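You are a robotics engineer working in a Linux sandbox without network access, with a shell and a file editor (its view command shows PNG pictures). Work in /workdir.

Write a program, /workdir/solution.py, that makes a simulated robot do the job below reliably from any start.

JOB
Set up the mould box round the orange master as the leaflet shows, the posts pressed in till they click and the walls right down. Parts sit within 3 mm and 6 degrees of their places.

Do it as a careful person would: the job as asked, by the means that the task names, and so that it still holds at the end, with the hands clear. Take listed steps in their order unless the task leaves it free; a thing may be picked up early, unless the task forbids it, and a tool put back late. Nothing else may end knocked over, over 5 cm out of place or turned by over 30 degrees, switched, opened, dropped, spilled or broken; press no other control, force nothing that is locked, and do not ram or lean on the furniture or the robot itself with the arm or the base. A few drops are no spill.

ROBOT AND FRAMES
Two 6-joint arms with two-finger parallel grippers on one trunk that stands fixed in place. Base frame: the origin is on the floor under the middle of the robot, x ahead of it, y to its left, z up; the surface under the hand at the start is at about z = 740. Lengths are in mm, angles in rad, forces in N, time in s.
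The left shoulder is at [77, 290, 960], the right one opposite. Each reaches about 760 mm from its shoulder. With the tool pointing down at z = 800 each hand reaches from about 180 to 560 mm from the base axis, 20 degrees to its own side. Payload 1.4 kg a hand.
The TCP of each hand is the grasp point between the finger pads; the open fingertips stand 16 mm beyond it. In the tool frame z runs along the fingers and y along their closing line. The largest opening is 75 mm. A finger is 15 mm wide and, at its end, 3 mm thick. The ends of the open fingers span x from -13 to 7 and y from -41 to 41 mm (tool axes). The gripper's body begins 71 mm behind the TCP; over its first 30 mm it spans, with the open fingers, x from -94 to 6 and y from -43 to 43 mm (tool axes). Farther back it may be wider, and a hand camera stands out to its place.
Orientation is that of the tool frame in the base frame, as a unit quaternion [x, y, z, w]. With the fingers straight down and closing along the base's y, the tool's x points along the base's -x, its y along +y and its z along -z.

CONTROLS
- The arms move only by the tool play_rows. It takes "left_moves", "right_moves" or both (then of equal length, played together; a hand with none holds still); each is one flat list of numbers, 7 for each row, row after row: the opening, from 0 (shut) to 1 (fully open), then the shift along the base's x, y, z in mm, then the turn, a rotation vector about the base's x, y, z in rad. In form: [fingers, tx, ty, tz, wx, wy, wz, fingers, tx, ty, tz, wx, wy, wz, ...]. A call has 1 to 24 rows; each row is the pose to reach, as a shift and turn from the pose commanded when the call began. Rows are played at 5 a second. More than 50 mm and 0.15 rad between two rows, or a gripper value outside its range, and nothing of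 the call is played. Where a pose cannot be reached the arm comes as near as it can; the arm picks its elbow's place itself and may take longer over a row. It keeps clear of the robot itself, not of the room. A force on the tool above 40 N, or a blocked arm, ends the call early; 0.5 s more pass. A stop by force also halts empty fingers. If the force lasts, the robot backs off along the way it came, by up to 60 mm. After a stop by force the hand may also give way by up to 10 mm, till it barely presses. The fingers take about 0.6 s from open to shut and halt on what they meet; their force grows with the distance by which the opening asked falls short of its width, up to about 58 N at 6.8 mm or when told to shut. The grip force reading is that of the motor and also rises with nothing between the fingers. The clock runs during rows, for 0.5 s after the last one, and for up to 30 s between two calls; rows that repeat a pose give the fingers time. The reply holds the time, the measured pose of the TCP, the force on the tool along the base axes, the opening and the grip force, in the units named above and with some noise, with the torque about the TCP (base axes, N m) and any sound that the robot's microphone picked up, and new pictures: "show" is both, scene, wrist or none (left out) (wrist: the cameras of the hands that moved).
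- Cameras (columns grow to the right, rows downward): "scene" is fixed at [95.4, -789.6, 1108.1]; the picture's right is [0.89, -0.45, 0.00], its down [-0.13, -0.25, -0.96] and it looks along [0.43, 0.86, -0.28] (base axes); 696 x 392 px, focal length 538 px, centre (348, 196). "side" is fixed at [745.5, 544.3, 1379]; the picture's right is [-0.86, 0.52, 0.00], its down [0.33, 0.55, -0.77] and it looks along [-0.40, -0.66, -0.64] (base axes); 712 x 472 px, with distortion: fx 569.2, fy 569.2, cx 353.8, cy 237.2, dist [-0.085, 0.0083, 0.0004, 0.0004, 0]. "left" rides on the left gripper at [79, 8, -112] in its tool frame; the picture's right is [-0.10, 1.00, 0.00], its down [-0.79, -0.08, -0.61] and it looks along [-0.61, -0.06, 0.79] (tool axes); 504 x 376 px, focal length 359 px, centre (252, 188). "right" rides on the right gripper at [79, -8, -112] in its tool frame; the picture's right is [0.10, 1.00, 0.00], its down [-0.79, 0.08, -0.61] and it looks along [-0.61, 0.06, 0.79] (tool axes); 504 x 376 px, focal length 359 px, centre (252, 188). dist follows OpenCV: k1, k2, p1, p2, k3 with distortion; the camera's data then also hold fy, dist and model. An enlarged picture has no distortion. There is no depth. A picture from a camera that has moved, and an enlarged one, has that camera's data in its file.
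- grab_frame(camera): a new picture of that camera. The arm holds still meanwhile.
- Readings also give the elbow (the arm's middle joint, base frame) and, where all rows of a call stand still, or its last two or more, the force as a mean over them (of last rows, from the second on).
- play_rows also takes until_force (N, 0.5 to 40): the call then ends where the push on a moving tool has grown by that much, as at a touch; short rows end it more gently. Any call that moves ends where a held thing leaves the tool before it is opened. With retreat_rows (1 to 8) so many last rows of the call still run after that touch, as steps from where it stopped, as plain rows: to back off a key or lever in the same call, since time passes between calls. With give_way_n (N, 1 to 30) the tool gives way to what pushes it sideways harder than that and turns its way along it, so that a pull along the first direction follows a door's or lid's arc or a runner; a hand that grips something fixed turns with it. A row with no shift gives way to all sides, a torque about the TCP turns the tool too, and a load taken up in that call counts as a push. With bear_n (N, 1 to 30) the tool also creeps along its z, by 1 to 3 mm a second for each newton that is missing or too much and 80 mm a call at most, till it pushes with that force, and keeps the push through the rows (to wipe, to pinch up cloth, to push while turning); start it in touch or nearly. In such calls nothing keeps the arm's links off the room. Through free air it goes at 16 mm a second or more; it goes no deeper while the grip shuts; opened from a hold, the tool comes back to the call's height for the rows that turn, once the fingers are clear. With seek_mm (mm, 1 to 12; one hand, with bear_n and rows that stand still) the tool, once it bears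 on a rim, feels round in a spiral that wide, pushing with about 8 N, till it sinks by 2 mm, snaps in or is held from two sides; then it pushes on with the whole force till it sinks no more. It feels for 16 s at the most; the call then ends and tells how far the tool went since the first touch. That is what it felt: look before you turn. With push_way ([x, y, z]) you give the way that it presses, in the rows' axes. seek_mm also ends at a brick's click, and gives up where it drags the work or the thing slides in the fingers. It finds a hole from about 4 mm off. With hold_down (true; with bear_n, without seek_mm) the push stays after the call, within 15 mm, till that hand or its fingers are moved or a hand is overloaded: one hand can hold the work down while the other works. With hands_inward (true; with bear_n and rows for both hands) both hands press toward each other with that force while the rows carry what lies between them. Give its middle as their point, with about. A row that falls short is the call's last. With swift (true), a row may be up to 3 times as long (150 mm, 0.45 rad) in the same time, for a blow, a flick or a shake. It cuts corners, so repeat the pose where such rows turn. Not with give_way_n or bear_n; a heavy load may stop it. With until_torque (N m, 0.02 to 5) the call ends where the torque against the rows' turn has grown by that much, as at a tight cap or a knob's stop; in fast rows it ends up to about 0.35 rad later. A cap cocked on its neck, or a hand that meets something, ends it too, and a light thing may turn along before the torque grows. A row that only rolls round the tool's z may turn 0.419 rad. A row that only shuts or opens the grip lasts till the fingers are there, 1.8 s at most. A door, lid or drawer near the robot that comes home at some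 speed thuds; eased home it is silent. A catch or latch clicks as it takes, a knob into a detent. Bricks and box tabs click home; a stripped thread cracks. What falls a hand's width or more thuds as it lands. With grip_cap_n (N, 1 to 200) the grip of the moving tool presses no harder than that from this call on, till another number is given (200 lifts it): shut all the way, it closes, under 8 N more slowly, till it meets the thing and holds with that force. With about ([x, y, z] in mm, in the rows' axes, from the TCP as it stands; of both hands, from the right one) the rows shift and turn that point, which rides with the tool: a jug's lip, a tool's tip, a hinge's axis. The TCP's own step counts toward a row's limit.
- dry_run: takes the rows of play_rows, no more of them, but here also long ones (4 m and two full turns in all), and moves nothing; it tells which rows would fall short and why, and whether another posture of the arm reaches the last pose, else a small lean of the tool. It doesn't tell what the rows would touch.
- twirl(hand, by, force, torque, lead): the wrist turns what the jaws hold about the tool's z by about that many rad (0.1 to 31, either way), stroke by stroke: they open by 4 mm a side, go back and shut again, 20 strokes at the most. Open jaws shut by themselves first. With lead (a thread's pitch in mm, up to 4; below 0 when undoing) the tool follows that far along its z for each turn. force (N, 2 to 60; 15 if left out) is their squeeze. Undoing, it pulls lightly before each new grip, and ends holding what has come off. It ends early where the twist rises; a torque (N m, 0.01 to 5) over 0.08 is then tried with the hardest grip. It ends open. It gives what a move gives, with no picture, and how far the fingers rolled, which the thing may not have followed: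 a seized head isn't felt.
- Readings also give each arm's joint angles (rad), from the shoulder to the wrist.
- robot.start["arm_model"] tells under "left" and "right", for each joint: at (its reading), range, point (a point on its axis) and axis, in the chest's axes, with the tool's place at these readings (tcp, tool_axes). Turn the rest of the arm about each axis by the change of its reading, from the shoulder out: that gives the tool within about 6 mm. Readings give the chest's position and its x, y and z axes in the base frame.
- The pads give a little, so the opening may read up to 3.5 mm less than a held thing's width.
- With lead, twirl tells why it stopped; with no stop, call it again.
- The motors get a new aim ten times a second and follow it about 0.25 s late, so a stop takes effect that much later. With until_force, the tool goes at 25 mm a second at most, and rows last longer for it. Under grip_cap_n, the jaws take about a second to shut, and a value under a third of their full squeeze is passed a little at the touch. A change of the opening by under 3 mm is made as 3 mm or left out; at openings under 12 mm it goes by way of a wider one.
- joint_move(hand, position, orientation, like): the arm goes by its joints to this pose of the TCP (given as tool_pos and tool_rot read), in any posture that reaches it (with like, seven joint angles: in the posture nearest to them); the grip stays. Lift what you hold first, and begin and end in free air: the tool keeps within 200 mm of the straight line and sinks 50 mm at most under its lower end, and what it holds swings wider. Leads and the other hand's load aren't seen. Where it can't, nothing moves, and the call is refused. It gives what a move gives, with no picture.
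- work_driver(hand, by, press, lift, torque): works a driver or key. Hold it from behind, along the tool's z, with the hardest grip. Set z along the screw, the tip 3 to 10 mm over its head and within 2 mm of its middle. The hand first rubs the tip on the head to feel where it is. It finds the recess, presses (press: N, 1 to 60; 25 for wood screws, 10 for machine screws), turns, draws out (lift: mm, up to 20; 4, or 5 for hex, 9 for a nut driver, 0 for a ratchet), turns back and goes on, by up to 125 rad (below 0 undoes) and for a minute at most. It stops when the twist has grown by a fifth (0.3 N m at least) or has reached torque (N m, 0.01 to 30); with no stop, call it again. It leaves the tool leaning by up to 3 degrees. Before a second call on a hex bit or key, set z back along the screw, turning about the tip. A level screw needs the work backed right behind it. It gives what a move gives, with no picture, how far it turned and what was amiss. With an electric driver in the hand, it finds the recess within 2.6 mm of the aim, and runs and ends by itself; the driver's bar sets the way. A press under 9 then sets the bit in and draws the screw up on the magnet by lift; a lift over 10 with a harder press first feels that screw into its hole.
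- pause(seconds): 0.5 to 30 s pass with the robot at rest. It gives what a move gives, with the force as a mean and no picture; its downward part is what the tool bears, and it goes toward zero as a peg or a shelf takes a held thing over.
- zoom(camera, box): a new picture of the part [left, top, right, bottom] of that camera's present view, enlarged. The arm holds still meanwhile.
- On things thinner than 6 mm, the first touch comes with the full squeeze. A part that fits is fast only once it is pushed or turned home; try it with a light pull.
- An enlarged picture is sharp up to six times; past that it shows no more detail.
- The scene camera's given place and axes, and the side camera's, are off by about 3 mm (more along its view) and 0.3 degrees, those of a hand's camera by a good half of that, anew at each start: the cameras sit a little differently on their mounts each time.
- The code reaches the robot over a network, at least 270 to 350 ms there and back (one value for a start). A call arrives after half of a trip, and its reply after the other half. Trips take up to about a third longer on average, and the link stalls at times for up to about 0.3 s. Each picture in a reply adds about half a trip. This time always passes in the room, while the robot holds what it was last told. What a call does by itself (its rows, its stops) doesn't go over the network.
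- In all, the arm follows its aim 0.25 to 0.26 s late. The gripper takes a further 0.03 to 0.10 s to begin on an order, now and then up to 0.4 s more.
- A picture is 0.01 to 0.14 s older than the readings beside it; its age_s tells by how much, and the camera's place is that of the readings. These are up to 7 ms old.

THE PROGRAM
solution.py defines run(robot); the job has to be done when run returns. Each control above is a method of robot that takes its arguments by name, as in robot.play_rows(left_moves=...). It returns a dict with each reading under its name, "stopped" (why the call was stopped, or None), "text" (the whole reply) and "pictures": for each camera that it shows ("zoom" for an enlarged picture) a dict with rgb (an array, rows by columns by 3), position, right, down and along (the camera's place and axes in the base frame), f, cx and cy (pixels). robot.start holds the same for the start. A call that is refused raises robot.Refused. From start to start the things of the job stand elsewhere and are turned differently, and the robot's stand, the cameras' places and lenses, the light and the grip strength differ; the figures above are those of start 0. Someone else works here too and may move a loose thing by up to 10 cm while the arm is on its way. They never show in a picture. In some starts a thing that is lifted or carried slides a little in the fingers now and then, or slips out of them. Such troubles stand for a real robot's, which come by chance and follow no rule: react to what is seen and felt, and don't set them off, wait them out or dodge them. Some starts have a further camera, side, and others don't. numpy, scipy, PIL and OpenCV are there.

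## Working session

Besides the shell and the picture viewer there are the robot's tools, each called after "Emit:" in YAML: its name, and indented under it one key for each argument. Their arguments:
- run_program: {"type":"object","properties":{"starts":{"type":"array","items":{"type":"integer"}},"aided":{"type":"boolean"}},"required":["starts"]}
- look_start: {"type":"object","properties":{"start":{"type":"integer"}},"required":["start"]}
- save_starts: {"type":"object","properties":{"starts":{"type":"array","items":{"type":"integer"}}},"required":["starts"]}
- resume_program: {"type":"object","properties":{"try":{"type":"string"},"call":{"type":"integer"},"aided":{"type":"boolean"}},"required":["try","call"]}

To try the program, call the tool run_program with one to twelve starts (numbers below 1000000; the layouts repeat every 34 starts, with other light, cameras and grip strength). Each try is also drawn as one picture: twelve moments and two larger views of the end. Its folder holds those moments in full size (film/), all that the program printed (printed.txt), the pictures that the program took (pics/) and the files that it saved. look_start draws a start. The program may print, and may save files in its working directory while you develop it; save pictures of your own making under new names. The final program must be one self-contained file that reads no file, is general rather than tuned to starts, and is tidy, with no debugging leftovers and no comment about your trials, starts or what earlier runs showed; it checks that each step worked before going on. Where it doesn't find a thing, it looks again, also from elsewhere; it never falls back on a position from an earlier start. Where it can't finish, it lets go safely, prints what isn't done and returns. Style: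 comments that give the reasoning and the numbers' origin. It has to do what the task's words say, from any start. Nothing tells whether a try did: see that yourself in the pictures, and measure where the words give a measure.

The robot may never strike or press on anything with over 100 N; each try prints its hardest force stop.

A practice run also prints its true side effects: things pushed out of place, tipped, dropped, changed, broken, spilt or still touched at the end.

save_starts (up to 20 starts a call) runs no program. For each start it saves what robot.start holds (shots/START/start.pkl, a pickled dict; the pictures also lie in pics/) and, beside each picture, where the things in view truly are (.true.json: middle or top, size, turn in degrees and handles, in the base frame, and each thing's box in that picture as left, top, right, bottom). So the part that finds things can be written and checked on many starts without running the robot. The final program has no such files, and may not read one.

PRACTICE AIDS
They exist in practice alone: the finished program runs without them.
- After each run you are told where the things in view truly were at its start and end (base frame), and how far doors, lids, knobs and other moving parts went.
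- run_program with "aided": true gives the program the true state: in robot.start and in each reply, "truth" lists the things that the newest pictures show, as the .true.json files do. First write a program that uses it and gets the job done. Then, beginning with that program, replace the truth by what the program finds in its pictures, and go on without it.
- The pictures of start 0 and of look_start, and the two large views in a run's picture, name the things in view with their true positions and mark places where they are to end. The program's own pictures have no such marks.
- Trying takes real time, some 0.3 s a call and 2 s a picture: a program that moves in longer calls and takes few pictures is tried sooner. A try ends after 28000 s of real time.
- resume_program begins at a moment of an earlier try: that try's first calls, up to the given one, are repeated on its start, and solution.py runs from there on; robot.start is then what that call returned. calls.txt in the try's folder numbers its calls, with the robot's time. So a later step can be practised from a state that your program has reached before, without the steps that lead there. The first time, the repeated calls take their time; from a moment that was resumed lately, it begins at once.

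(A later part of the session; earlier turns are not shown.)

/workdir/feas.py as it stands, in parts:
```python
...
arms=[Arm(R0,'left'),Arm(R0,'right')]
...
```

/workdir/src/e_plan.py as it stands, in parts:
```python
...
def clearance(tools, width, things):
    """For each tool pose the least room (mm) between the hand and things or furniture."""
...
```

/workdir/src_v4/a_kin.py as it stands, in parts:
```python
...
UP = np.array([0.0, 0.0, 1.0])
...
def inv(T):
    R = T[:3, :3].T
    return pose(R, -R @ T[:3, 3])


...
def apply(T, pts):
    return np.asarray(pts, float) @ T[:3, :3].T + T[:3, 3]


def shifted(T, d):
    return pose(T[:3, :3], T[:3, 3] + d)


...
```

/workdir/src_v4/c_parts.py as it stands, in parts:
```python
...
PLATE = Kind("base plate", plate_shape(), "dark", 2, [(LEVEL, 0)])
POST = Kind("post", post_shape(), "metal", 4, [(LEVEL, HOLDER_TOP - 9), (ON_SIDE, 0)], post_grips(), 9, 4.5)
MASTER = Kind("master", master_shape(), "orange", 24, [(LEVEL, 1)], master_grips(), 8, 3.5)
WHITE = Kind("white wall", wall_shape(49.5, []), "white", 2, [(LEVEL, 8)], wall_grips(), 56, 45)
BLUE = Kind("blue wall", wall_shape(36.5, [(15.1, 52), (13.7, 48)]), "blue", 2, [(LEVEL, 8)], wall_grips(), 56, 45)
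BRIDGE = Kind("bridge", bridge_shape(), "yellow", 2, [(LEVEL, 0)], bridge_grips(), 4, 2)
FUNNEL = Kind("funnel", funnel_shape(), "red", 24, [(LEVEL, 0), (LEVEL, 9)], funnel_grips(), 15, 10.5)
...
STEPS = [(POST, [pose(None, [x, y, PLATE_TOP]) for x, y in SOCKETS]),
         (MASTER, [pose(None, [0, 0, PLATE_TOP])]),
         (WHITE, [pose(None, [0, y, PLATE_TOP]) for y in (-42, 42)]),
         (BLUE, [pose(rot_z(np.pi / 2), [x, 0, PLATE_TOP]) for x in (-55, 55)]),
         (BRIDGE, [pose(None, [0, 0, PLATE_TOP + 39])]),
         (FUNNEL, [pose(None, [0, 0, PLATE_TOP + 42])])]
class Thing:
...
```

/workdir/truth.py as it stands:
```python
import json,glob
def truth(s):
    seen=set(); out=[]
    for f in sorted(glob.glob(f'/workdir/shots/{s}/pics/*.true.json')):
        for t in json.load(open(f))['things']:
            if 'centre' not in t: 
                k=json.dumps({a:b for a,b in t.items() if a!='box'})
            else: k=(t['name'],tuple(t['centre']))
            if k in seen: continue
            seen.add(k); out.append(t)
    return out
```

View /workdir/pics/m.png

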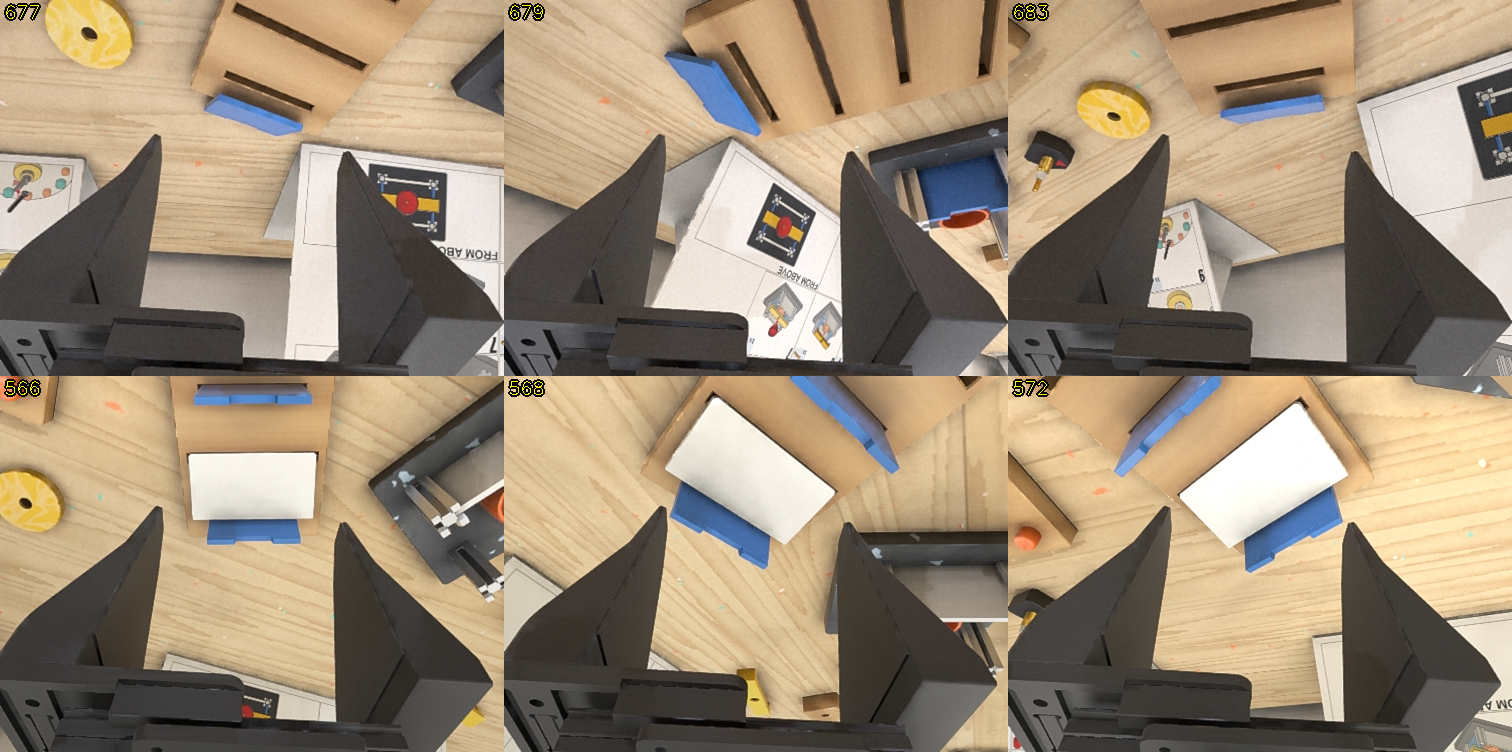

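```bash
cd /workdir && export OMP_NUM_THREADS=1 OPENBLAS_NUM_THREADS=1 && python3 nl.py runs/019_start64 546 625 fallen,trouble,move,pass,held,examine,near,gripped,landed | cut -c1-220; python3 ov.py runs/019_start64 572 577 578 581 587 588
```

```text
548 trouble the blue wall slipped out
563 fallen blue wall 0.67 [520.5   3.8 792.4] up [1.0, -0.0, 0.0]
563 move blue wall right 4.6 tilt 135 None
566 examine r blue wall [520.5   3.8 792.4] 0.77 0.50 [-0.9  3.1 -1.1 -0.4  0.2  0.2]
568 examine r blue wall [519.6   6.8 791.2] 0.86 0.86 [-0.5  1.2  0.3 -0.3 -0.1 -0.2]
568 near 0.86 [-0.5  1.2  0.3]
569 landed [ 0.2 -0.7 -0.8  0.1 -0.1 -0.1]
570 gripped 3.9 [-0.  -1.1  1.4 -0.2  0.   0.1]
573 held blue wall 0.68 [-0.8  1.2 -0.4  0.1 -0.3  0.2]
573 pass right blue wall 1.7 [401.3  97.7 963.6] z [0.53, 0.81, -0.25] taker z [0.22, -0.77, -0.6]
577 held blue wall 0.49 [-2.4  0.2  6.7 -1.2 12.9 -1.8]
578 trouble the blue wall has slid in the fingers
582 held blue wall 0.87 [ 1.1  0.2  0.2 -0.1 -0.9  0. ]
582 pass right blue wall 2.2 [453.8 -44.4 991.9] z [0.54, 0.83, -0.11] taker z [0.16, -0.83, -0.54]
586 held blue wall 0.47 [ 1.   0.4 -1.3 -0.1 -1.  -0. ]
589 examine l blue wall [478.2 -40.  967.5] 0.33 0.28 0.14 0.22 0.29 0.35 [ 6.   3.6  0.2 -1.1 -1.3  2.7]
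589 near 0.35 [6.  3.6 0.2]
592 trouble the blue wall isn't under the hand
596 held blue wall 0.91 [-0.4 -0.5  0.   0.  -0.4 -0. ]
596 pass right blue wall 2.2 [454.7 -84.2 961.1] z [0.65, 0.72, -0.25] taker z [-0.05, -0.86, -0.5]
600 held blue wall 0.47 [-0.1 -0.3  0.2  0.  -1.2 -0. ]
603 examine l blue wall [476.5 -84.9 932.8] 0.33 0.32 0.19 0.26 0.33 0.32 [ 0.2 -2.3  1.1 -0.8 -0.2  1.4]
603 near 0.33 [ 0.2 -2.3  1.1]
606 trouble the blue wall isn't under the hand
610 held blue wall 0.90 [-0.1  0.1 -0.1 -0.  -0.   0. ]
610 pass right blue wall 2.2 [455.  -84.4 960.5] z [0.65, 0.72, -0.25] taker z [-0.03, -0.86, -0.51]
614 held blue wall 0.48 [-0.8 -1.1  0.2  0.1 -0.1 -0.1]
617 examine l blue wall [475.4 -85.4 931. ] 0.32 0.26 0.32 0.21 0.26 0.27 [ 4.1  1.4  3.2 -0.9 -0.7  3. ]
617 near 0.32 [4.1 1.4 3.2]
620 trouble the blue wall isn't under the hand
624 held blue wall 0.90 [ 0.7  1.3  0.  -0.1  0.1  0.1]
624 pass right blue wall 2.2 [455.  -84.7 960.5] z [0.65, 0.72, -0.25] taker z [-0.03, -0.86, -0.51]
```

```bash
cd /workdir && export OMP_NUM_THREADS=1 OPENBLAS_NUM_THREADS=1 && python3 ov.py runs/019_start64 585 586 589 599 600 603; python3 tr.py runs/019_start64 blue 584 604 | cut -c1-200 | head; cat tr.py
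```

```text
584 notched blue wall [473. -23. 982.] yaw 22.0 tilt 63
584 notched blue wall [ 625. -137.  774.] yaw -63.0 tilt 0
593 notched blue wall [472. -24. 980.] yaw 22.0 tilt 63
597 notched blue wall [476. -66. 946.] yaw 11.0 tilt 67
# tr.py RUN name [lo hi]: truth of things with that name whenever it changes
import sys,pickle,numpy as np
D=pickle.load(open(sys.argv[1]+'/log.pkl','rb')); lo,hi=(int(sys.argv[3]),int(sys.argv[4])) if len(sys.argv)>3 else (0,10**9)
seen=[]
for i,(n,kw,r) in enumerate(D['log']):
    if not lo<=i<=hi: continue
    for t in r.get('truth') or []:
        if sys.argv[2] in t['name'] and 'holder' not in t['name']:
            c=np.r_[t['centre'],t['yaw']/3,t['tilt']/3]
            if not any(np.abs(c-s).max()<1.5 for s in seen): seen.append(c); print(i,t['name'],np.round(t['centre'],1),'yaw',t['yaw'],'tilt',t['tilt'])
```

View /workdir/pics/m.png

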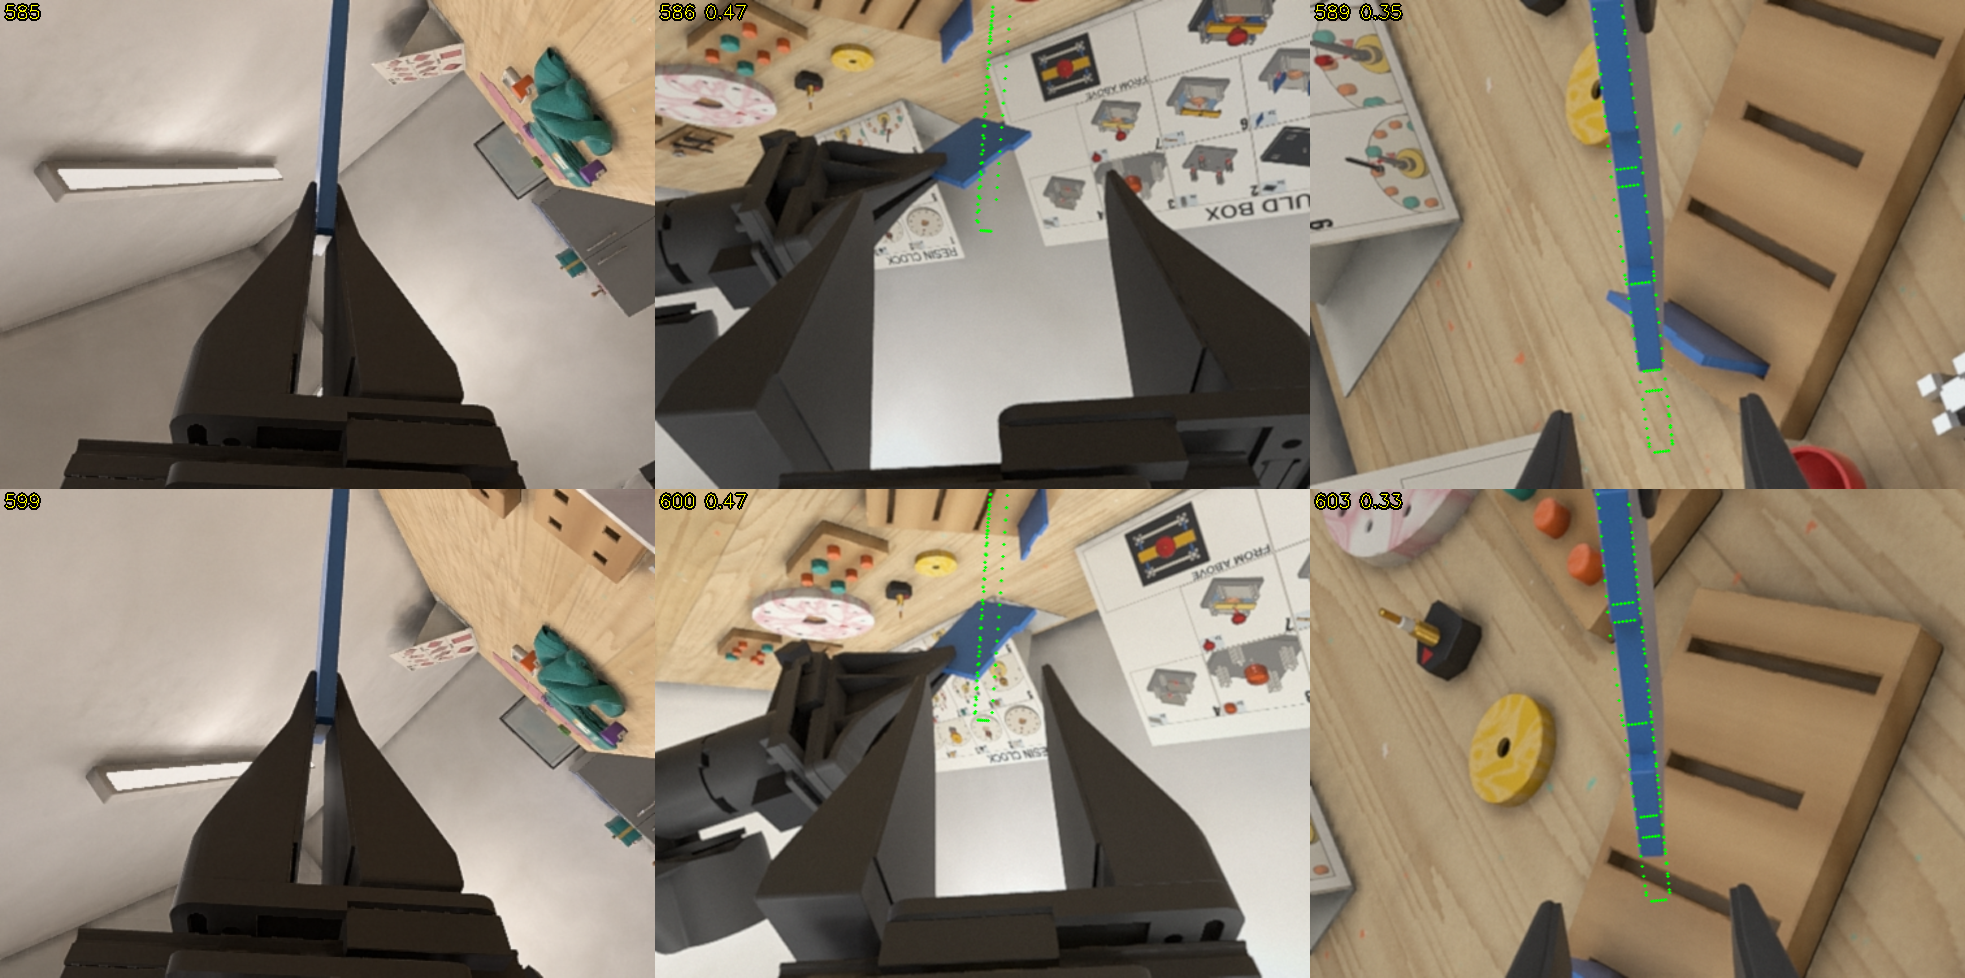

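```bash
cd /workdir && export OMP_NUM_THREADS=1 OPENBLAS_NUM_THREADS=1 && python3 nl.py runs/019_start66 463 640 fallen,trouble,move,pass,held,near,gripped | cut -c1-170 | awk '!($2=="held" && $5>0.8)'; echo; python3 nl.py runs/019_start87 509 860 fallen,trouble,move,pass,held,near,gripped | cut -c1-170 | awk '!($2=="held" && $5>0.7)'
```

```text
465 trouble the blue wall slipped out
478 fallen blue wall 0.59 [ 537.3 -160.6  798.9] up [1.0, -0.01, -0.0]
478 move blue wall right 49.8 tilt 58 [55.  0.]
483 near 0.91 [-0.3 -1.1  0.1]
485 gripped 3.9 [0.2 0.7 1.9 0.  0.  0. ]
491 held blue wall 0.54 [ 4.9  2.2 -1.5 -0.5  2.4 -0.1]
491 trouble the blue wall can't be set there as it is held
495 pass right blue wall 43.4 [495.6  42.2 999. ] z [0.79, 0.6, -0.13] taker z [0.78, -0.61, -0.16]
500 held blue wall 0.60 [-0.2 -1.8 -4.6  0.2 -0.  -0.2]
501 trouble the blue wall has slid in the fingers
505 held blue wall 0.73 [-0.8  0.9  1.2 -0.1 -0.8  0. ]
505 pass right blue wall 43.4 [498.2  45.1 999.5] z [0.79, 0.6, -0.13] taker z [0.77, -0.62, -0.16]
509 held blue wall 0.60 [-0.9 -0.4 -0.3  0.1  0.1  0.1]
513 near 0.70 [-2.1  4.8  0.1]
515 gripped 4.2 [0.5 0.1 0.8 0.2 0.2 0. ]
521 held blue wall 0.58 [-0.9  0.2  0.7 -0.1 -0.9  0.1]
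521 pass left blue wall 2.9 [492.  -60.5 974.3] z [0.19, -0.97, -0.18] taker z [0.8, 0.57, -0.17]
525 held blue wall 0.49 [ 2.  -0.2 -1.3  0.3 -1.1 -0.5]
529 near 0.76 [ 2.1 -2.2 -2.7]
532 gripped 4.2 [ 0.1  0.6  1.6  0.1 -0.   0.3]
538 held blue wall 0.63 [-2.9  0.5  3.1 -0.2 -1.4 -0.8]
543 held blue wall 0.61 [ 3.4  1.3 -1.4  0.1  1.   0.1]
546 held blue wall 0.52 [-1.4 -0.4 -0.1  0.  -0.2 -0.2]
550 held blue wall 0.61 [-0.1  0.1 -0.  -0.   0.1  0. ]
554 held blue wall 0.65 [ 1.  -0.2  0.6  0.   0.   0. ]
559 held blue wall 0.61 [-0.9  0.   0.   0.1 -0.5  0.1]
563 held blue wall 0.70 [ 1.  -0.3 -0.7 -0.2 -0.   0.3]
569 move blue wall right 14.8 tilt 36 [-55.   0.]
575 near 0.86 [-2.2 -1.   1.2]
577 gripped 3.9 [ 1.8 -0.7  2.4  0.1 -0.5 -0.1]
583 held blue wall 0.62 [-0.2  1.   0.1  0.1 -0.6 -0.1]
583 trouble the blue wall can't be set there as it is held
587 held blue wall 0.57 [-0.   0.6 -0.4 -0.1 -0.   0. ]
587 pass right blue wall 39.7 [ 414.9 -101.2  950.2] z [0.16, 0.55, -0.82] taker z [0.57, -0.68, -0.46]
593 held blue wall 0.39 [ 0.1 -1.3 -1.5 -0.9  0.  -0.4]
597 near 0.73 [ 2.4 -3.9  2.7]
599 gripped 4.2 [-1.7 -0.5  1.5 -0.2 -0.  -0.2]
604 held blue wall 0.51 [ 0.2 -1.1 -0.9 -0.3  2.1 -0. ]
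604 pass left blue wall 40.3 [385.2 136.7 956.4] z [0.34, -0.72, -0.61] taker z [0.31, 0.94, -0.16]
610 held blue wall 0.54 [ 7.   2.  -6.   0.5  1.4 -0.1]
612 trouble the blue wall has slid in the fingers
616 held blue wall 0.46 [-0.5  0.4  1.3 -0.1 -0.5  0. ]
616 pass left blue wall 40.3 [391.9 137.8 951.7] z [0.34, -0.72, -0.61] taker z [0.31, 0.93, -0.18]
621 held blue wall 0.50 [ 0.2 -1.  -0.8  0.2 -0.1 -0.2]
626 near 0.93 [2.9 4.6 1.6]
629 gripped 3.9 [-1.  -0.2 -0.5 -0.5  0.5  0.7]
634 held blue wall 0.68 [-0.7  1.  -1.   0.  -0.7 -0.1]
634 pass right blue wall 3.0 [ 422.9 -124.4  964.3] z [0.08, 0.76, -0.65] taker z [0.4, -0.82, -0.41]
639 held blue wall 0.37 [ 0.5  0.  -1.2 -2.1 -1.7 -0.9]

511 trouble the blue wall slipped out
524 fallen blue wall 0.63 [ 362.7 -158.3  755.2] up [0.28, 0.96, -0.03]
524 move blue wall left 5.6 tilt 90 None
530 near 0.73 [1.1 1.2 0.4]
533 gripped 51.1 [-0.  -1.4  3.5 -0.3 -0.2 -0.1]
536 held blue wall 0.70 [ 0.7 -1.4  1.  -0.6  0.8 -1.8]
536 pass left blue wall 9.7 [355.9  -0.8 961. ] z [0.16, -0.65, -0.74] taker z [0.28, 0.76, -0.59]
540 held blue wall 0.44 [-0.5  2.3 -1.3 -0.7 -0.   0. ]
543 near 0.91 [-5.6  2.  -1. ]
546 gripped 4.6 [-1.   1.3  2.  -0.4 -0.1  0.3]
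551 held blue wall 0.46 [-3.8  0.2  0.6  0.  -2.3 -0.1]
555 held blue wall 0.52 [-1.6 -0.9 -0.5  0.  -1.4  0.1]
558 held blue wall 0.50 [-0.1  0.2 -0.2 -0.2  0.2 -0.2]
561 held blue wall 0.53 [ 1.7  0.2 -1.6  0.   1.   0. ]
566 held blue wall 0.57 [-0.1  0.3  1.1 -0.1 -1.9 -0.1]
570 held blue wall 0.58 [ 1.1 -0.5 -1.7 -0.   0.6  0.1]
573 held blue wall 0.58 [ 0.  -0.7 -0.3  0.   0.3 -0.1]
576 held blue wall 0.58 [ 1.1  0.9 -0.4 -0.2  0.5 -0. ]
580 held blue wall 0.60 [-1.3 -0.3  1.7  0.2 -1.   0. ]
583 held blue wall 0.54 [-0.   0.5  0.6 -0.1  0.  -0.2]
588 held blue wall 0.54 [-1.2  0.  -0.3  0.  -2.  -0. ]
592 held blue wall 0.57 [ 1.4 -0.2 -1.  -0.1  0.7 -0.2]
595 held blue wall 0.56 [ 0.6  0.6  0.  -0.1  0.4  0. ]
598 held blue wall 0.59 [-0.1 -0.9 -0.1  0.1 -0.2 -0. ]
599 trouble the blue wall can't be set there as it is held
603 held blue wall 0.52 [-0.9  0.6  0.8  0.  -0.3 -0. ]
608 held blue wall 0.61 [ 0.1  0.1  1.2  0.1 -1.4  0. ]
611 held blue wall 0.54 [ 0.1 -0.7 -1.2  0.1  0.2 -0.1]
616 held blue wall 0.62 [-0.3  0.  -0.2  0.1 -0.8 -0.1]
620 held blue wall 0.64 [-0.3 -0.1  0.   0.  -0.1  0. ]
623 held blue wall 0.64 [ 1.3  0.3  0.1 -0.   0.2  0.2]
626 held blue wall 0.65 [ 0.  -0.1 -0.1  0.   0.2 -0.2]
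630 held blue wall 0.56 [-0.3  0.2 -0.5 -0.  -0.7 -0.2]
635 held blue wall 0.56 [ 0.8  0.3 -0.2 -0.1 -0.8 -0.1]
638 held blue wall 0.58 [ 0.3 -0.1 -0.3  0.  -0.8 -0.1]
643 held blue wall 0.62 [-0.6 -0.7 -0.7  0.2 -0.7 -0.2]
647 held blue wall 0.62 [ 0.8 -0.1 -0.  -0.  -0.   0.2]
650 held blue wall 0.63 [-0.5 -0.2 -0.7  0.1  0.2 -0.2]
653 held blue wall 0.65 [ 0.6  0.7  0.4 -0.1  0.   0. ]
657 held blue wall 0.56 [ 0.  -0.4 -0.5  0.  -0.7 -0.2]
661 held blue wall 0.54 [ 0.9 -0.1 -0.5  0.  -0.6  0.1]
666 held blue wall 0.63 [-0.4  0.1  0.   0.  -0.4 -0.2]
670 held blue wall 0.61 [ 0.2  0.1 -0.  -0.   0.   0.1]
673 held blue wall 0.60 [ 0.9  0.1 -0.1  0.   0.3 -0.1]
676 held blue wall 0.63 [-0.2 -0.6 -1.   0.1 -0.   0. ]
677 trouble the blue wall can't be set there as it is held
681 held blue wall 0.56 [ 0.3  0.5  0.9 -0.3  0.2  0. ]
687 held blue wall 0.45 [-1.   0.5  0.3 -0.2 -0.5 -0.1]
690 held blue wall 0.51 [ 0.6 -0.2 -0.2  0.  -0.1  0.2]
693 held blue wall 0.50 [-0.7  0.1 -1.  -0.  -0.3 -0. ]
698 held blue wall 0.49 [ 0.1 -0.4  0.1 -0.1  1.   0.2]
702 held blue wall 0.56 [ 1.5  0.2 -1.  -0.1  0.7 -0.3]
705 held blue wall 0.56 [ 0.3  0.1 -1.1 -0.   0.3 -0. ]
708 held blue wall 0.58 [ 0.8 -0.2  0.2 -0.   0.3 -0. ]
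709 trouble the blue wall can't be set there as it is held
713 held blue wall 0.49 [-1.3  0.2  1.3  0.1 -0.5 -0. ]
719 held blue wall 0.55 [-0.6  0.2  1.1  0.1 -0.7 -0. ]
722 held blue wall 0.55 [ 0.9  0.1 -0.8 -0.   0.4 -0.1]
725 held blue wall 0.55 [-0.   0.1 -0.7 -0.  -1.  -0. ]
730 held blue wall 0.60 [ 0.2 -0.4  0.4  0.2 -0.1 -0.2]
734 held blue wall 0.63 [ 0.1 -0.2 -1.   0.1 -0.1  0.2]
737 held blue wall 0.63 [-0.  -0.1 -0.1  0.   0.2 -0.2]
740 held blue wall 0.62 [-0.3 -0.4  0.   0.1 -0.1 -0.1]
741 trouble the blue wall can't be set there as it is held
745 held blue wall 0.58 [ 0.3  0.6  0.  -0.3  0.4  0.1]
751 held blue wall 0.48 [ 0.7  0.9 -0.3 -0.2  0.3 -0.4]
754 held blue wall 0.47 [-0.1 -0.8 -0.6  0.  -0.  -0. ]
757 held blue wall 0.47 [ 0.5 -0.  -1.3 -0.   0.5 -0.6]
762 held blue wall 0.50 [ 0.3  0.8  0.6 -0.3 -0.2  0.1]
766 held blue wall 0.60 [ 1.2 -0.1 -1.6  0.   0.6 -0.4]
769 held blue wall 0.60 [ 0.7  0.  -0.1 -0.1  0.7 -0.1]
772 held blue wall 0.59 [ 0.2 -0.5 -0.7  0.1 -0.  -0.1]
773 trouble the blue wall can't be set there as it is held
777 held blue wall 0.48 [-1.2 -0.5  0.7  0.2 -0.5 -0.1]
777 pass right blue wall 40.1 [ 411.2  -89.4 1006.5] z [0.06, 0.83, -0.55] taker z [0.26, -0.79, -0.55]
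784 held blue wall 0.47 [ 1.6  1.   1.4 -0.3  0.2 -0. ]
788 near 0.79 [2.2 5.8 2. ]
791 gripped 4.0 [-0.5 -0.6  1.8 -0.4  0.2 -0.1]
796 held blue wall 0.53 [-1.1 -0.4  1.6 -0.2  0.6 -0.5]
796 pass left blue wall 1.4 [435.  -11.2 962.9] z [0.29, -0.82, -0.49] taker z [-0.03, 0.76, -0.65]
800 held blue wall 0.40 [-5.6 -1.   7.7 -0.3 -1.1 -0.2]
801 trouble the blue wall has slid in the fingers
805 held blue wall 0.59 [ 1.6  0.8 -1.6 -0.1  1.9  0.3]
805 pass left blue wall 1.4 [433.5  -3.9 962.8] z [0.29, -0.82, -0.49] taker z [-0.03, 0.76, -0.64]
809 held blue wall 0.38 [ 0.1 -0.4  2.1  0.2 -5.  -0.3]
812 near 0.42 [-1.2  5.2  0.5]
814 gripped 4.0 [ 1.  -0.6  1.2  0.1 -0.4 -0.3]
820 held blue wall 0.56 [-1.4 -0.8  4.9  0.2  3.7 -0.4]
825 held blue wall 0.56 [ 1.1  0.6 -3.4 -0.2 -2.6  0.1]
828 held blue wall 0.56 [-1.  -0.8  0.2  0.3  2.2 -0.1]
832 held blue wall 0.56 [ 1.1  0.1  0.6 -0.1 -0.1  0. ]
837 held blue wall 0.56 [-1.1  0.1 -0.3  0.3 -0.2 -0.2]
841 held blue wall 0.60 [-2.  -0.1  1.6 -0.2 -0.7  0.3]
847 move blue wall right 2.0 tilt 12 [-55.   0.]
853 near 0.70 [-0.6  0.2  0.5]
857 gripped 4.2 [-0.6  0.2  0.1  0.   0.5 -0.1]
```

```bash
cd /workdir && export OMP_NUM_THREADS=1 OPENBLAS_NUM_THREADS=1 && python3 nl.py runs/019_start87 550 600 joint,hover,sunk0,sunk,pressed,trouble | cut -c1-170; python3 ov.py runs/019_start87 560 561 565 566; python3 tr.py runs/019_start87 blue 556 570 | cut -c1-200 
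```

```text
555 joint blue wall [0.49 0.66 0.62 0.71] 2 [ 0.1  0.4  0.  -1.  -0.4 -0.1] ERR [-0.6  0.3  0.2]
558 joint blue wall [0.55 0.65 0.6  0.71] 2 [ 0.1  0.5 -0.1  0.3 -0.1 -0.2] ERR [-0.7  0.2 -0.1]
558 hover [-1.5  1.2 -0.3  0.1 -0.   0.5]
561 joint blue wall [0.54 0.6  0.59 0.71] 2 [-0.4  1.6 -0.9  0.8  0.2  0. ] ERR [-0.8  0.2 -0.3]
561 hover [ 0.  -0.3 -0.4 -0.2 -0.2  0.3]
562 sunk0 [ 0.2 -1.3 52.6 -0.5 -0.2  0.3]
566 joint blue wall [0.53 0.74 0.56 0.7 ] 2 [ 0.   0.   0.3 -1.5 -0.3 -0. ] ERR [-0.9  0.2  0.2]
566 sunk [-0.1 -0.4 32.4  0.4  0.7  0. ]
570 joint blue wall [0.59 0.56 0.72] 1 [ 0.2 -0.7  0.5 -0.4 -0.1  0. ] ERR [-2.3 -0.2  1.3]
570 pressed [ 0.7 -2.3 12.5 -1.1  0.3  0.1] False
573 joint blue wall [0.58 0.58 0.72] 1 [ 0.  -0.1  0.1 -0.1 -0.   0. ] ERR [-3.  -0.5  1.5]
573 pressed [ 1.2 -2.8 12.6 -1.  -0.3  0.1] False
576 joint blue wall [0.57 0.6  0.72] 1 [ 0.  -0.2  0.2 -0.1  0.   0. ] ERR [-3.4 -0.6  2.5]
576 pressed [ 1.4 -3.3 12.6 -1.3 -0.4  0. ] False
580 joint blue wall [0.54 0.73 0.61 0.73] 2 [-0.2  1.  -0.6  0.5  0.1 -0.1] ERR [-0.6  0.1 -0. ]
580 hover [-4.   7.3 -1.3  1.4 -0.1  0.1]
583 joint blue wall [0.56 0.66 0.59 0.72] 2 [ 0.1  0.5 -0.1  0.3 -0.1 -0.1] ERR [-1.   0.2  0.1]
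583 hover [-1.2  1.1 -0.5  0.4  0.   0.1]
584 sunk0 [-1.1 -1.6 51.4 -0.5  0.4  0. ]
588 joint blue wall [0.55 0.59 0.72] 1 [ 0.2 -0.5  0.6 -2.  -0.4 -0. ] ERR [-0.9  0.  -0.1]
588 sunk [ 0.3 -0.7 32.2 -0.2  0.2 -0. ]
592 joint blue wall [0.56 0.58 0.71] 1 [ 0.1 -0.6  0.4 -0.3 -0.   0. ] ERR [-2.5 -0.2  1.3]
592 pressed [ 0.8 -2.5 12.6 -1.1 -0.   0. ] False
595 joint blue wall [0.57 0.59 0.72] 1 [ 0.  -0.1  0.1 -0.   0.  -0. ] ERR [-3.1 -0.4  1.5]
595 pressed [ 1.2 -3.  12.6 -1.  -0.4  0. ] False
598 joint blue wall [0.58 0.58 0.73] 1 [ 0.  -0.1  0.1 -0.1 -0.   0. ] ERR [-2.8 -0.5  2. ]
598 pressed [ 1.1 -2.6 12.  -0.6 -0.2 -0. ] False
599 trouble the blue wall can't be set there as it is held
556 notched blue wall [ 366. -247.  774.] yaw -62.0 tilt 0
556 notched blue wall [315. -27. 847.] yaw 101.0 tilt 6
562 notched blue wall [315. -30. 838.] yaw 101.0 tilt 5
563 notched blue wall [316. -31. 830.] yaw 101.0 tilt 6
564 notched blue wall [315. -29. 814.] yaw 100.0 tilt 1
567 notched blue wall [315. -29. 794.] yaw 100.0 tilt 0
```

View /workdir/pics/m.png

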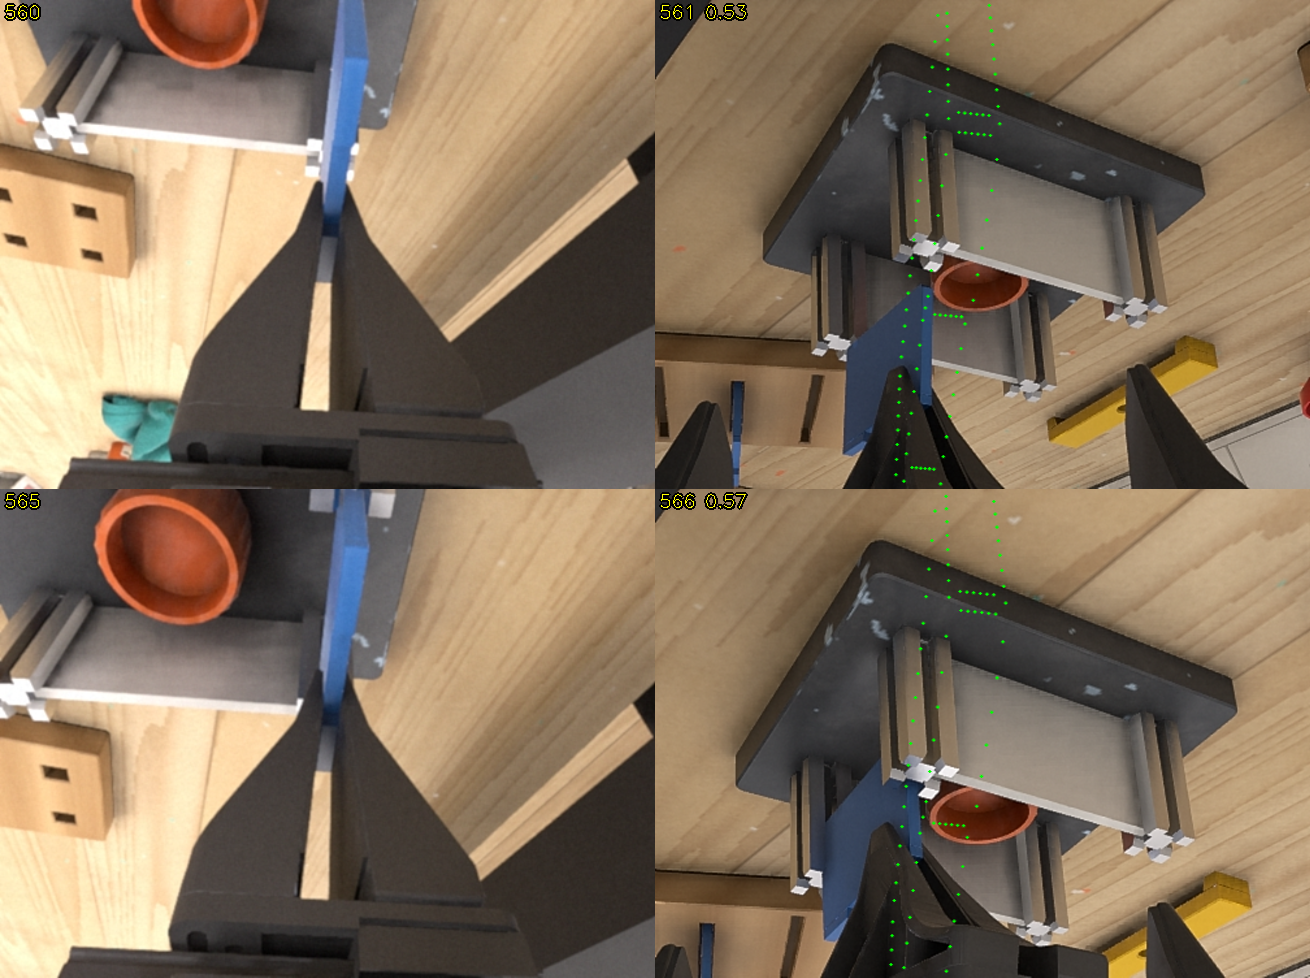

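```bash
cd /workdir && export OMP_NUM_THREADS=1 OPENBLAS_NUM_THREADS=1 && cat > t39.py <<'EOF'
from feas import *
np.set_printoptions(precision=2,suppress=True,linewidth=200)
KINDS={k.name:k for k in (PLATE,POST,MASTER,WHITE,BLUE,BRIDGE,FUNNEL)}
D=pickle.load(open(sys.argv[1]+'/log.pkl','rb')); 
for idx in map(int,sys.argv[2:]):
    h=[n for n in D['notes'] if n[1]=='held' and n[0]<=idx][-1]; j=[n for n in D['notes'] if n[1]=='joint' and n[0]<=idx][-1]
    side,kind,tool=h[2],KINDS[h[3]],h[7]; P=j[7]; ih=inv(tool)@j[6]; arm=arms[side=='right']
    things=[Thing(PLATE,P)]+[Thing(KINDS[n],P@T) for n,T in j[10]]
    print(idx,side,'tip in part',apply(inv(ih),[1,0,16]),'z',inv(ih)[:3,2],'x',inv(ih)[:3,0])
    for place in dict(STEPS)[kind]:
        tools=P@place@kind.turns@inv(ih)
        print(place[:2,3],'margin',arm.solve(tools)[1],arm.solve(np.array([shifted(T,(kind.entry+7)*UP) for T in tools]))[1],'yaw',arm.solve(tools)[0][:,4]-np.pi/2,'room',[clearance(tools,w,things) for w in (4,12,22)])
EOF
python3 t39.py runs/019_start87 555 566 570 598;  python3 t39.py runs/019_start66 491 583
```

```text
555 right tip in part [16.58  0.83 31.  ] z [ 0.17  0.   -0.99] x [-0.99 -0.   -0.17]
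[-55.   0.] margin [ 0.86 -0.07] [ 0.64 -0.07] yaw [-0.13  0.14] room [array([-3.54, -3.54]), array([-3.55, -3.55]), array([-0.85, -0.85])]
[55.  0.] margin [0.48 0.06] [0.33 0.06] yaw [-0.14  0.15] room [array([-3.54, -3.54]), array([-3.55, -3.55]), array([-0.85, -0.85])]
566 right tip in part [16.28  0.28 31.45] z [ 0.16  0.   -0.99] x [-0.99 -0.   -0.16]
[-55.   0.] margin [ 0.86 -0.07] [ 0.64 -0.07] yaw [-0.13  0.14] room [array([-3.32, -3.32]), array([-3.32, -3.32]), array([-0.34, -0.34])]
[55.  0.] margin [0.49 0.06] [0.33 0.06] yaw [-0.14  0.15] room [array([-3.32, -3.32]), array([-3.32, -3.32]), array([-0.34, -0.34])]
570 right tip in part [17.79  0.84 29.78] z [ 0.18  0.   -0.98] x [-0.98 -0.   -0.18]
[-55.   0.] margin [ 0.89 -0.08] [ 0.67 -0.08] yaw [-0.14  0.15] room [array([-4.49, -4.49]), array([-4.49, -4.49]), array([-1.05, -1.05])]
[55.  0.] margin [0.52 0.05] [0.37 0.05] yaw [-0.15  0.16] room [array([-4.49, -4.49]), array([-4.49, -4.49]), array([-1.05, -1.05])]
598 right tip in part [18.2   1.22 29.56] z [ 0.19 -0.   -0.98] x [-0.98  0.   -0.19]
[-55.   0.] margin [ 0.9  -0.09] [ 0.68 -0.09] yaw [-0.15  0.15] room [array([-4.7, -4.7]), array([-4.7, -4.7]), array([-1.35, -1.35])]
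[55.  0.] margin [0.53 0.04] [0.38 0.04] yaw [-0.17  0.16] room [array([-4.7, -4.7]), array([-4.7, -4.7]), array([-1.35, -1.35])]
491 right tip in part [12.35 -2.27 36.1 ] z [ 0.87 -0.01 -0.49] x [-0.49  0.   -0.87]
[-55.   0.] margin [-2.38  0.69] [-2.41  0.64] yaw [ 0.55 -0.79] room [array([-2.2, -2.2]), array([-2.11, -2.11]), array([-1.57, -1.57])]
[55.  0.] margin [-1.76  0.86] [-1.79  0.86] yaw [ 0.43 -0.67] room [array([-2.2, -2.2]), array([-2.11, -2.11]), array([-1.57, -1.57])]
583 right tip in part [-1.3  -1.12 30.74] z [ 0.58  0.   -0.82] x [-0.82  0.   -0.58]
[-55.   0.] margin [-1.7   0.04] [-1.79 -0.29] yaw [ 0.39 -0.47] room [array([2.89, 2.89]), array([2.89, 2.89]), array([2.89, 2.89])]
[55.  0.] margin [-1.11  0.84] [-1.2   0.74] yaw [ 0.32 -0.4 ] room [array([-2.58, -2.58]), array([1.27, 1.27]), array([2.89, 2.89])]
```

```bash
cd /workdir && export OMP_NUM_THREADS=1 OPENBLAS_NUM_THREADS=1 && python3 nl.py runs/019_start77 479 850 fallen,trouble,move,pass,near,gripped,placed,landed | cut -c1-170; python3 tr.py runs/019_start77 wall 479 850 | awk '$NF>8' | cut -c1-200 | head -30
```

```text
481 trouble the white wall slipped out
494 fallen white wall 0.75 [ 476.9 -123.9  758.3] up [0.0, -0.97, 0.24]
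494 move white wall right 21.4 tilt 90 None
498 near 0.97 [-2.3  0.9  0. ]
504 landed [-21.3  -5.9 -18.2  -0.9   3.5  -0.6]
505 gripped 4.6 [-22.2  -6.  -18.4  -0.9   3.7  -0.6]
505 trouble the white wall wasn't gripped
508 move white wall right 21.7 tilt 90 None
512 near 0.58 [ 2.7 -1.4  0.9]
518 landed [-2.9 -1.1 -2.6 -1.5  0.6 -0.4]
519 gripped 0.0 [ 9.   3.5  3.  -0.  -2.2  0.2]
519 trouble the white wall wasn't gripped
532 fallen white wall 0.77 [ 487.6 -120.   758.8] up [-0.0, 1.0, 0.01]
532 move white wall right 6.2 tilt 90 None
536 near 0.83 [-0.2 -0.   0.2]
539 landed [0.5 1.3 1.5 0.7 0.9 0. ]
540 gripped 50.9 [ 2.8  1.7  1.4  1.   0.4 -0.1]
543 pass right white wall 2.4 [356.6  -9.2 947.1] z [0.71, 0.45, -0.55] taker z [-0.02, -0.76, -0.65]
552 near 0.74 [-0.6 -4.8 -1.8]
553 landed [ 0.5  0.1  0.9 -0.1 -0.5  0. ]
554 gripped 4.2 [ 0.7  0.3  1.2 -0.2 -0.4  0.1]
582 placed white wall 0.85 [-0.2 -0.1 -0.2  0.  -0.2  0.1]
582 move white wall right 2.4 tilt 12 [ 0. 42.]
591 near 0.56 [2.5 1.3 4. ]
593 landed [-1.5  0.8  1.  -0.6  0.9  1.2]
594 gripped 4.2 [ 0.9  1.6  1.1 -0.4  0.3  1.1]
617 placed white wall 0.97 [ 0.5  0.  -0.2 -0.  -0.5 -0.3]
617 move blue wall right 3.4 tilt 36 [55.  0.]
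621 trouble the blue wall lies otherwise than it did
623 move blue wall right 2.1 tilt 12 [-55.   0.]
628 near 0.65 [-1.2  5.2  0.8]
631 landed [ 0.3  0.6  1.3 -0.9  1.   0.6]
632 gripped 4.2 [ 1.7  1.2  1.3 -0.8  0.6  0.4]
656 placed blue wall 0.62 [-0.3 -0.3 -0.1 -0.4  0.4 -0.4]
656 move blue wall right 4.0 tilt 36 [55.  0.]
663 trouble the blue wall isn't where it was
778 fallen blue wall 0.43 [552.  -94.  763.2] up [-0.0, 0.91, -0.42]
778 trouble no way was found to move a blue wall
790 fallen blue wall 0.80 [551.6 -90.6 769.1] up [-0.0, -0.86, -0.51]
790 trouble no way was found to move a blue wall
802 fallen blue wall 0.80 [551.8 -90.5 769.3] up [-0.0, -0.86, -0.51]
802 move blue wall right 23.8 tilt 180 None
808 near 0.78 [ 4.2 -1.5 -3.2]
813 landed [-6.2 -2.9 -9.1 -0.7  0.7 -0.6]
814 gripped 3.8 [-7.2 -2.1 -8.2 -0.5  0.3 -0.5]
817 pass right blue wall 3.7 [461.   51.5 960.9] z [0.19, 0.98, -0.01] taker z [0.31, -0.88, -0.36]
823 trouble the blue wall has slid in the fingers
827 pass right blue wall 3.8 [466.1  34.8 954.9] z [0.19, 0.98, -0.01] taker z [0.34, -0.86, -0.39]
834 near 0.70 [ 1.2 -3.2 -2.4]
836 landed [ 0.4  0.4  0.1  0.  -0.3 -0.1]
837 gripped 4.2 [ 0.1  0.5 -0.2  0.1 -0.1 -0.1]
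479 long white wall [ 500. -116.  767.] yaw -67.0 tilt 77
499 long white wall [ 501. -115.  765.] yaw -67.0 tilt 83
499 notched blue wall [ 529. -103.  774.] yaw -67.0 tilt 14
503 notched blue wall [ 531. -103.  775.] yaw -67.0 tilt 16
504 long white wall [ 499. -116.  762.] yaw -66.0 tilt 90
505 notched blue wall [ 523. -105.  774.] yaw -66.0 tilt 14
506 notched blue wall [ 524. -105.  774.] yaw -66.0 tilt 9
519 long white wall [ 511. -112.  763.] yaw -67.0 tilt 90
519 notched blue wall [558. -92. 763.] yaw -68.0 tilt 101
520 notched blue wall [570. -88. 756.] yaw -67.0 tilt 122
541 long white wall [ 510. -112.  773.] yaw -69.0 tilt 90
542 long white wall [ 508. -113.  842.] yaw -69.0 tilt 90
544 long white wall [350.  12. 928.] yaw -47.0 tilt 36
555 long white wall [348.  11. 927.] yaw -47.0 tilt 36
594 notched blue wall [572. -87. 755.] yaw -67.0 tilt 121
809 notched blue wall [591. -80. 754.] yaw -69.0 tilt 116
814 notched blue wall [594. -79. 755.] yaw -69.0 tilt 118
815 notched blue wall [592. -80. 763.] yaw -69.0 tilt 120
816 notched blue wall [589. -80. 849.] yaw -69.0 tilt 121
818 notched blue wall [504.  48. 937.] yaw 104.0 tilt 96
819 notched blue wall [458.  86. 967.] yaw 172.0 tilt 89
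824 notched blue wall [457.  87. 970.] yaw 173.0 tilt 88
828 notched blue wall [460.  71. 961.] yaw 172.0 tilt 89
843 notched blue wall [460.  69. 962.] yaw 172.0 tilt 88
```

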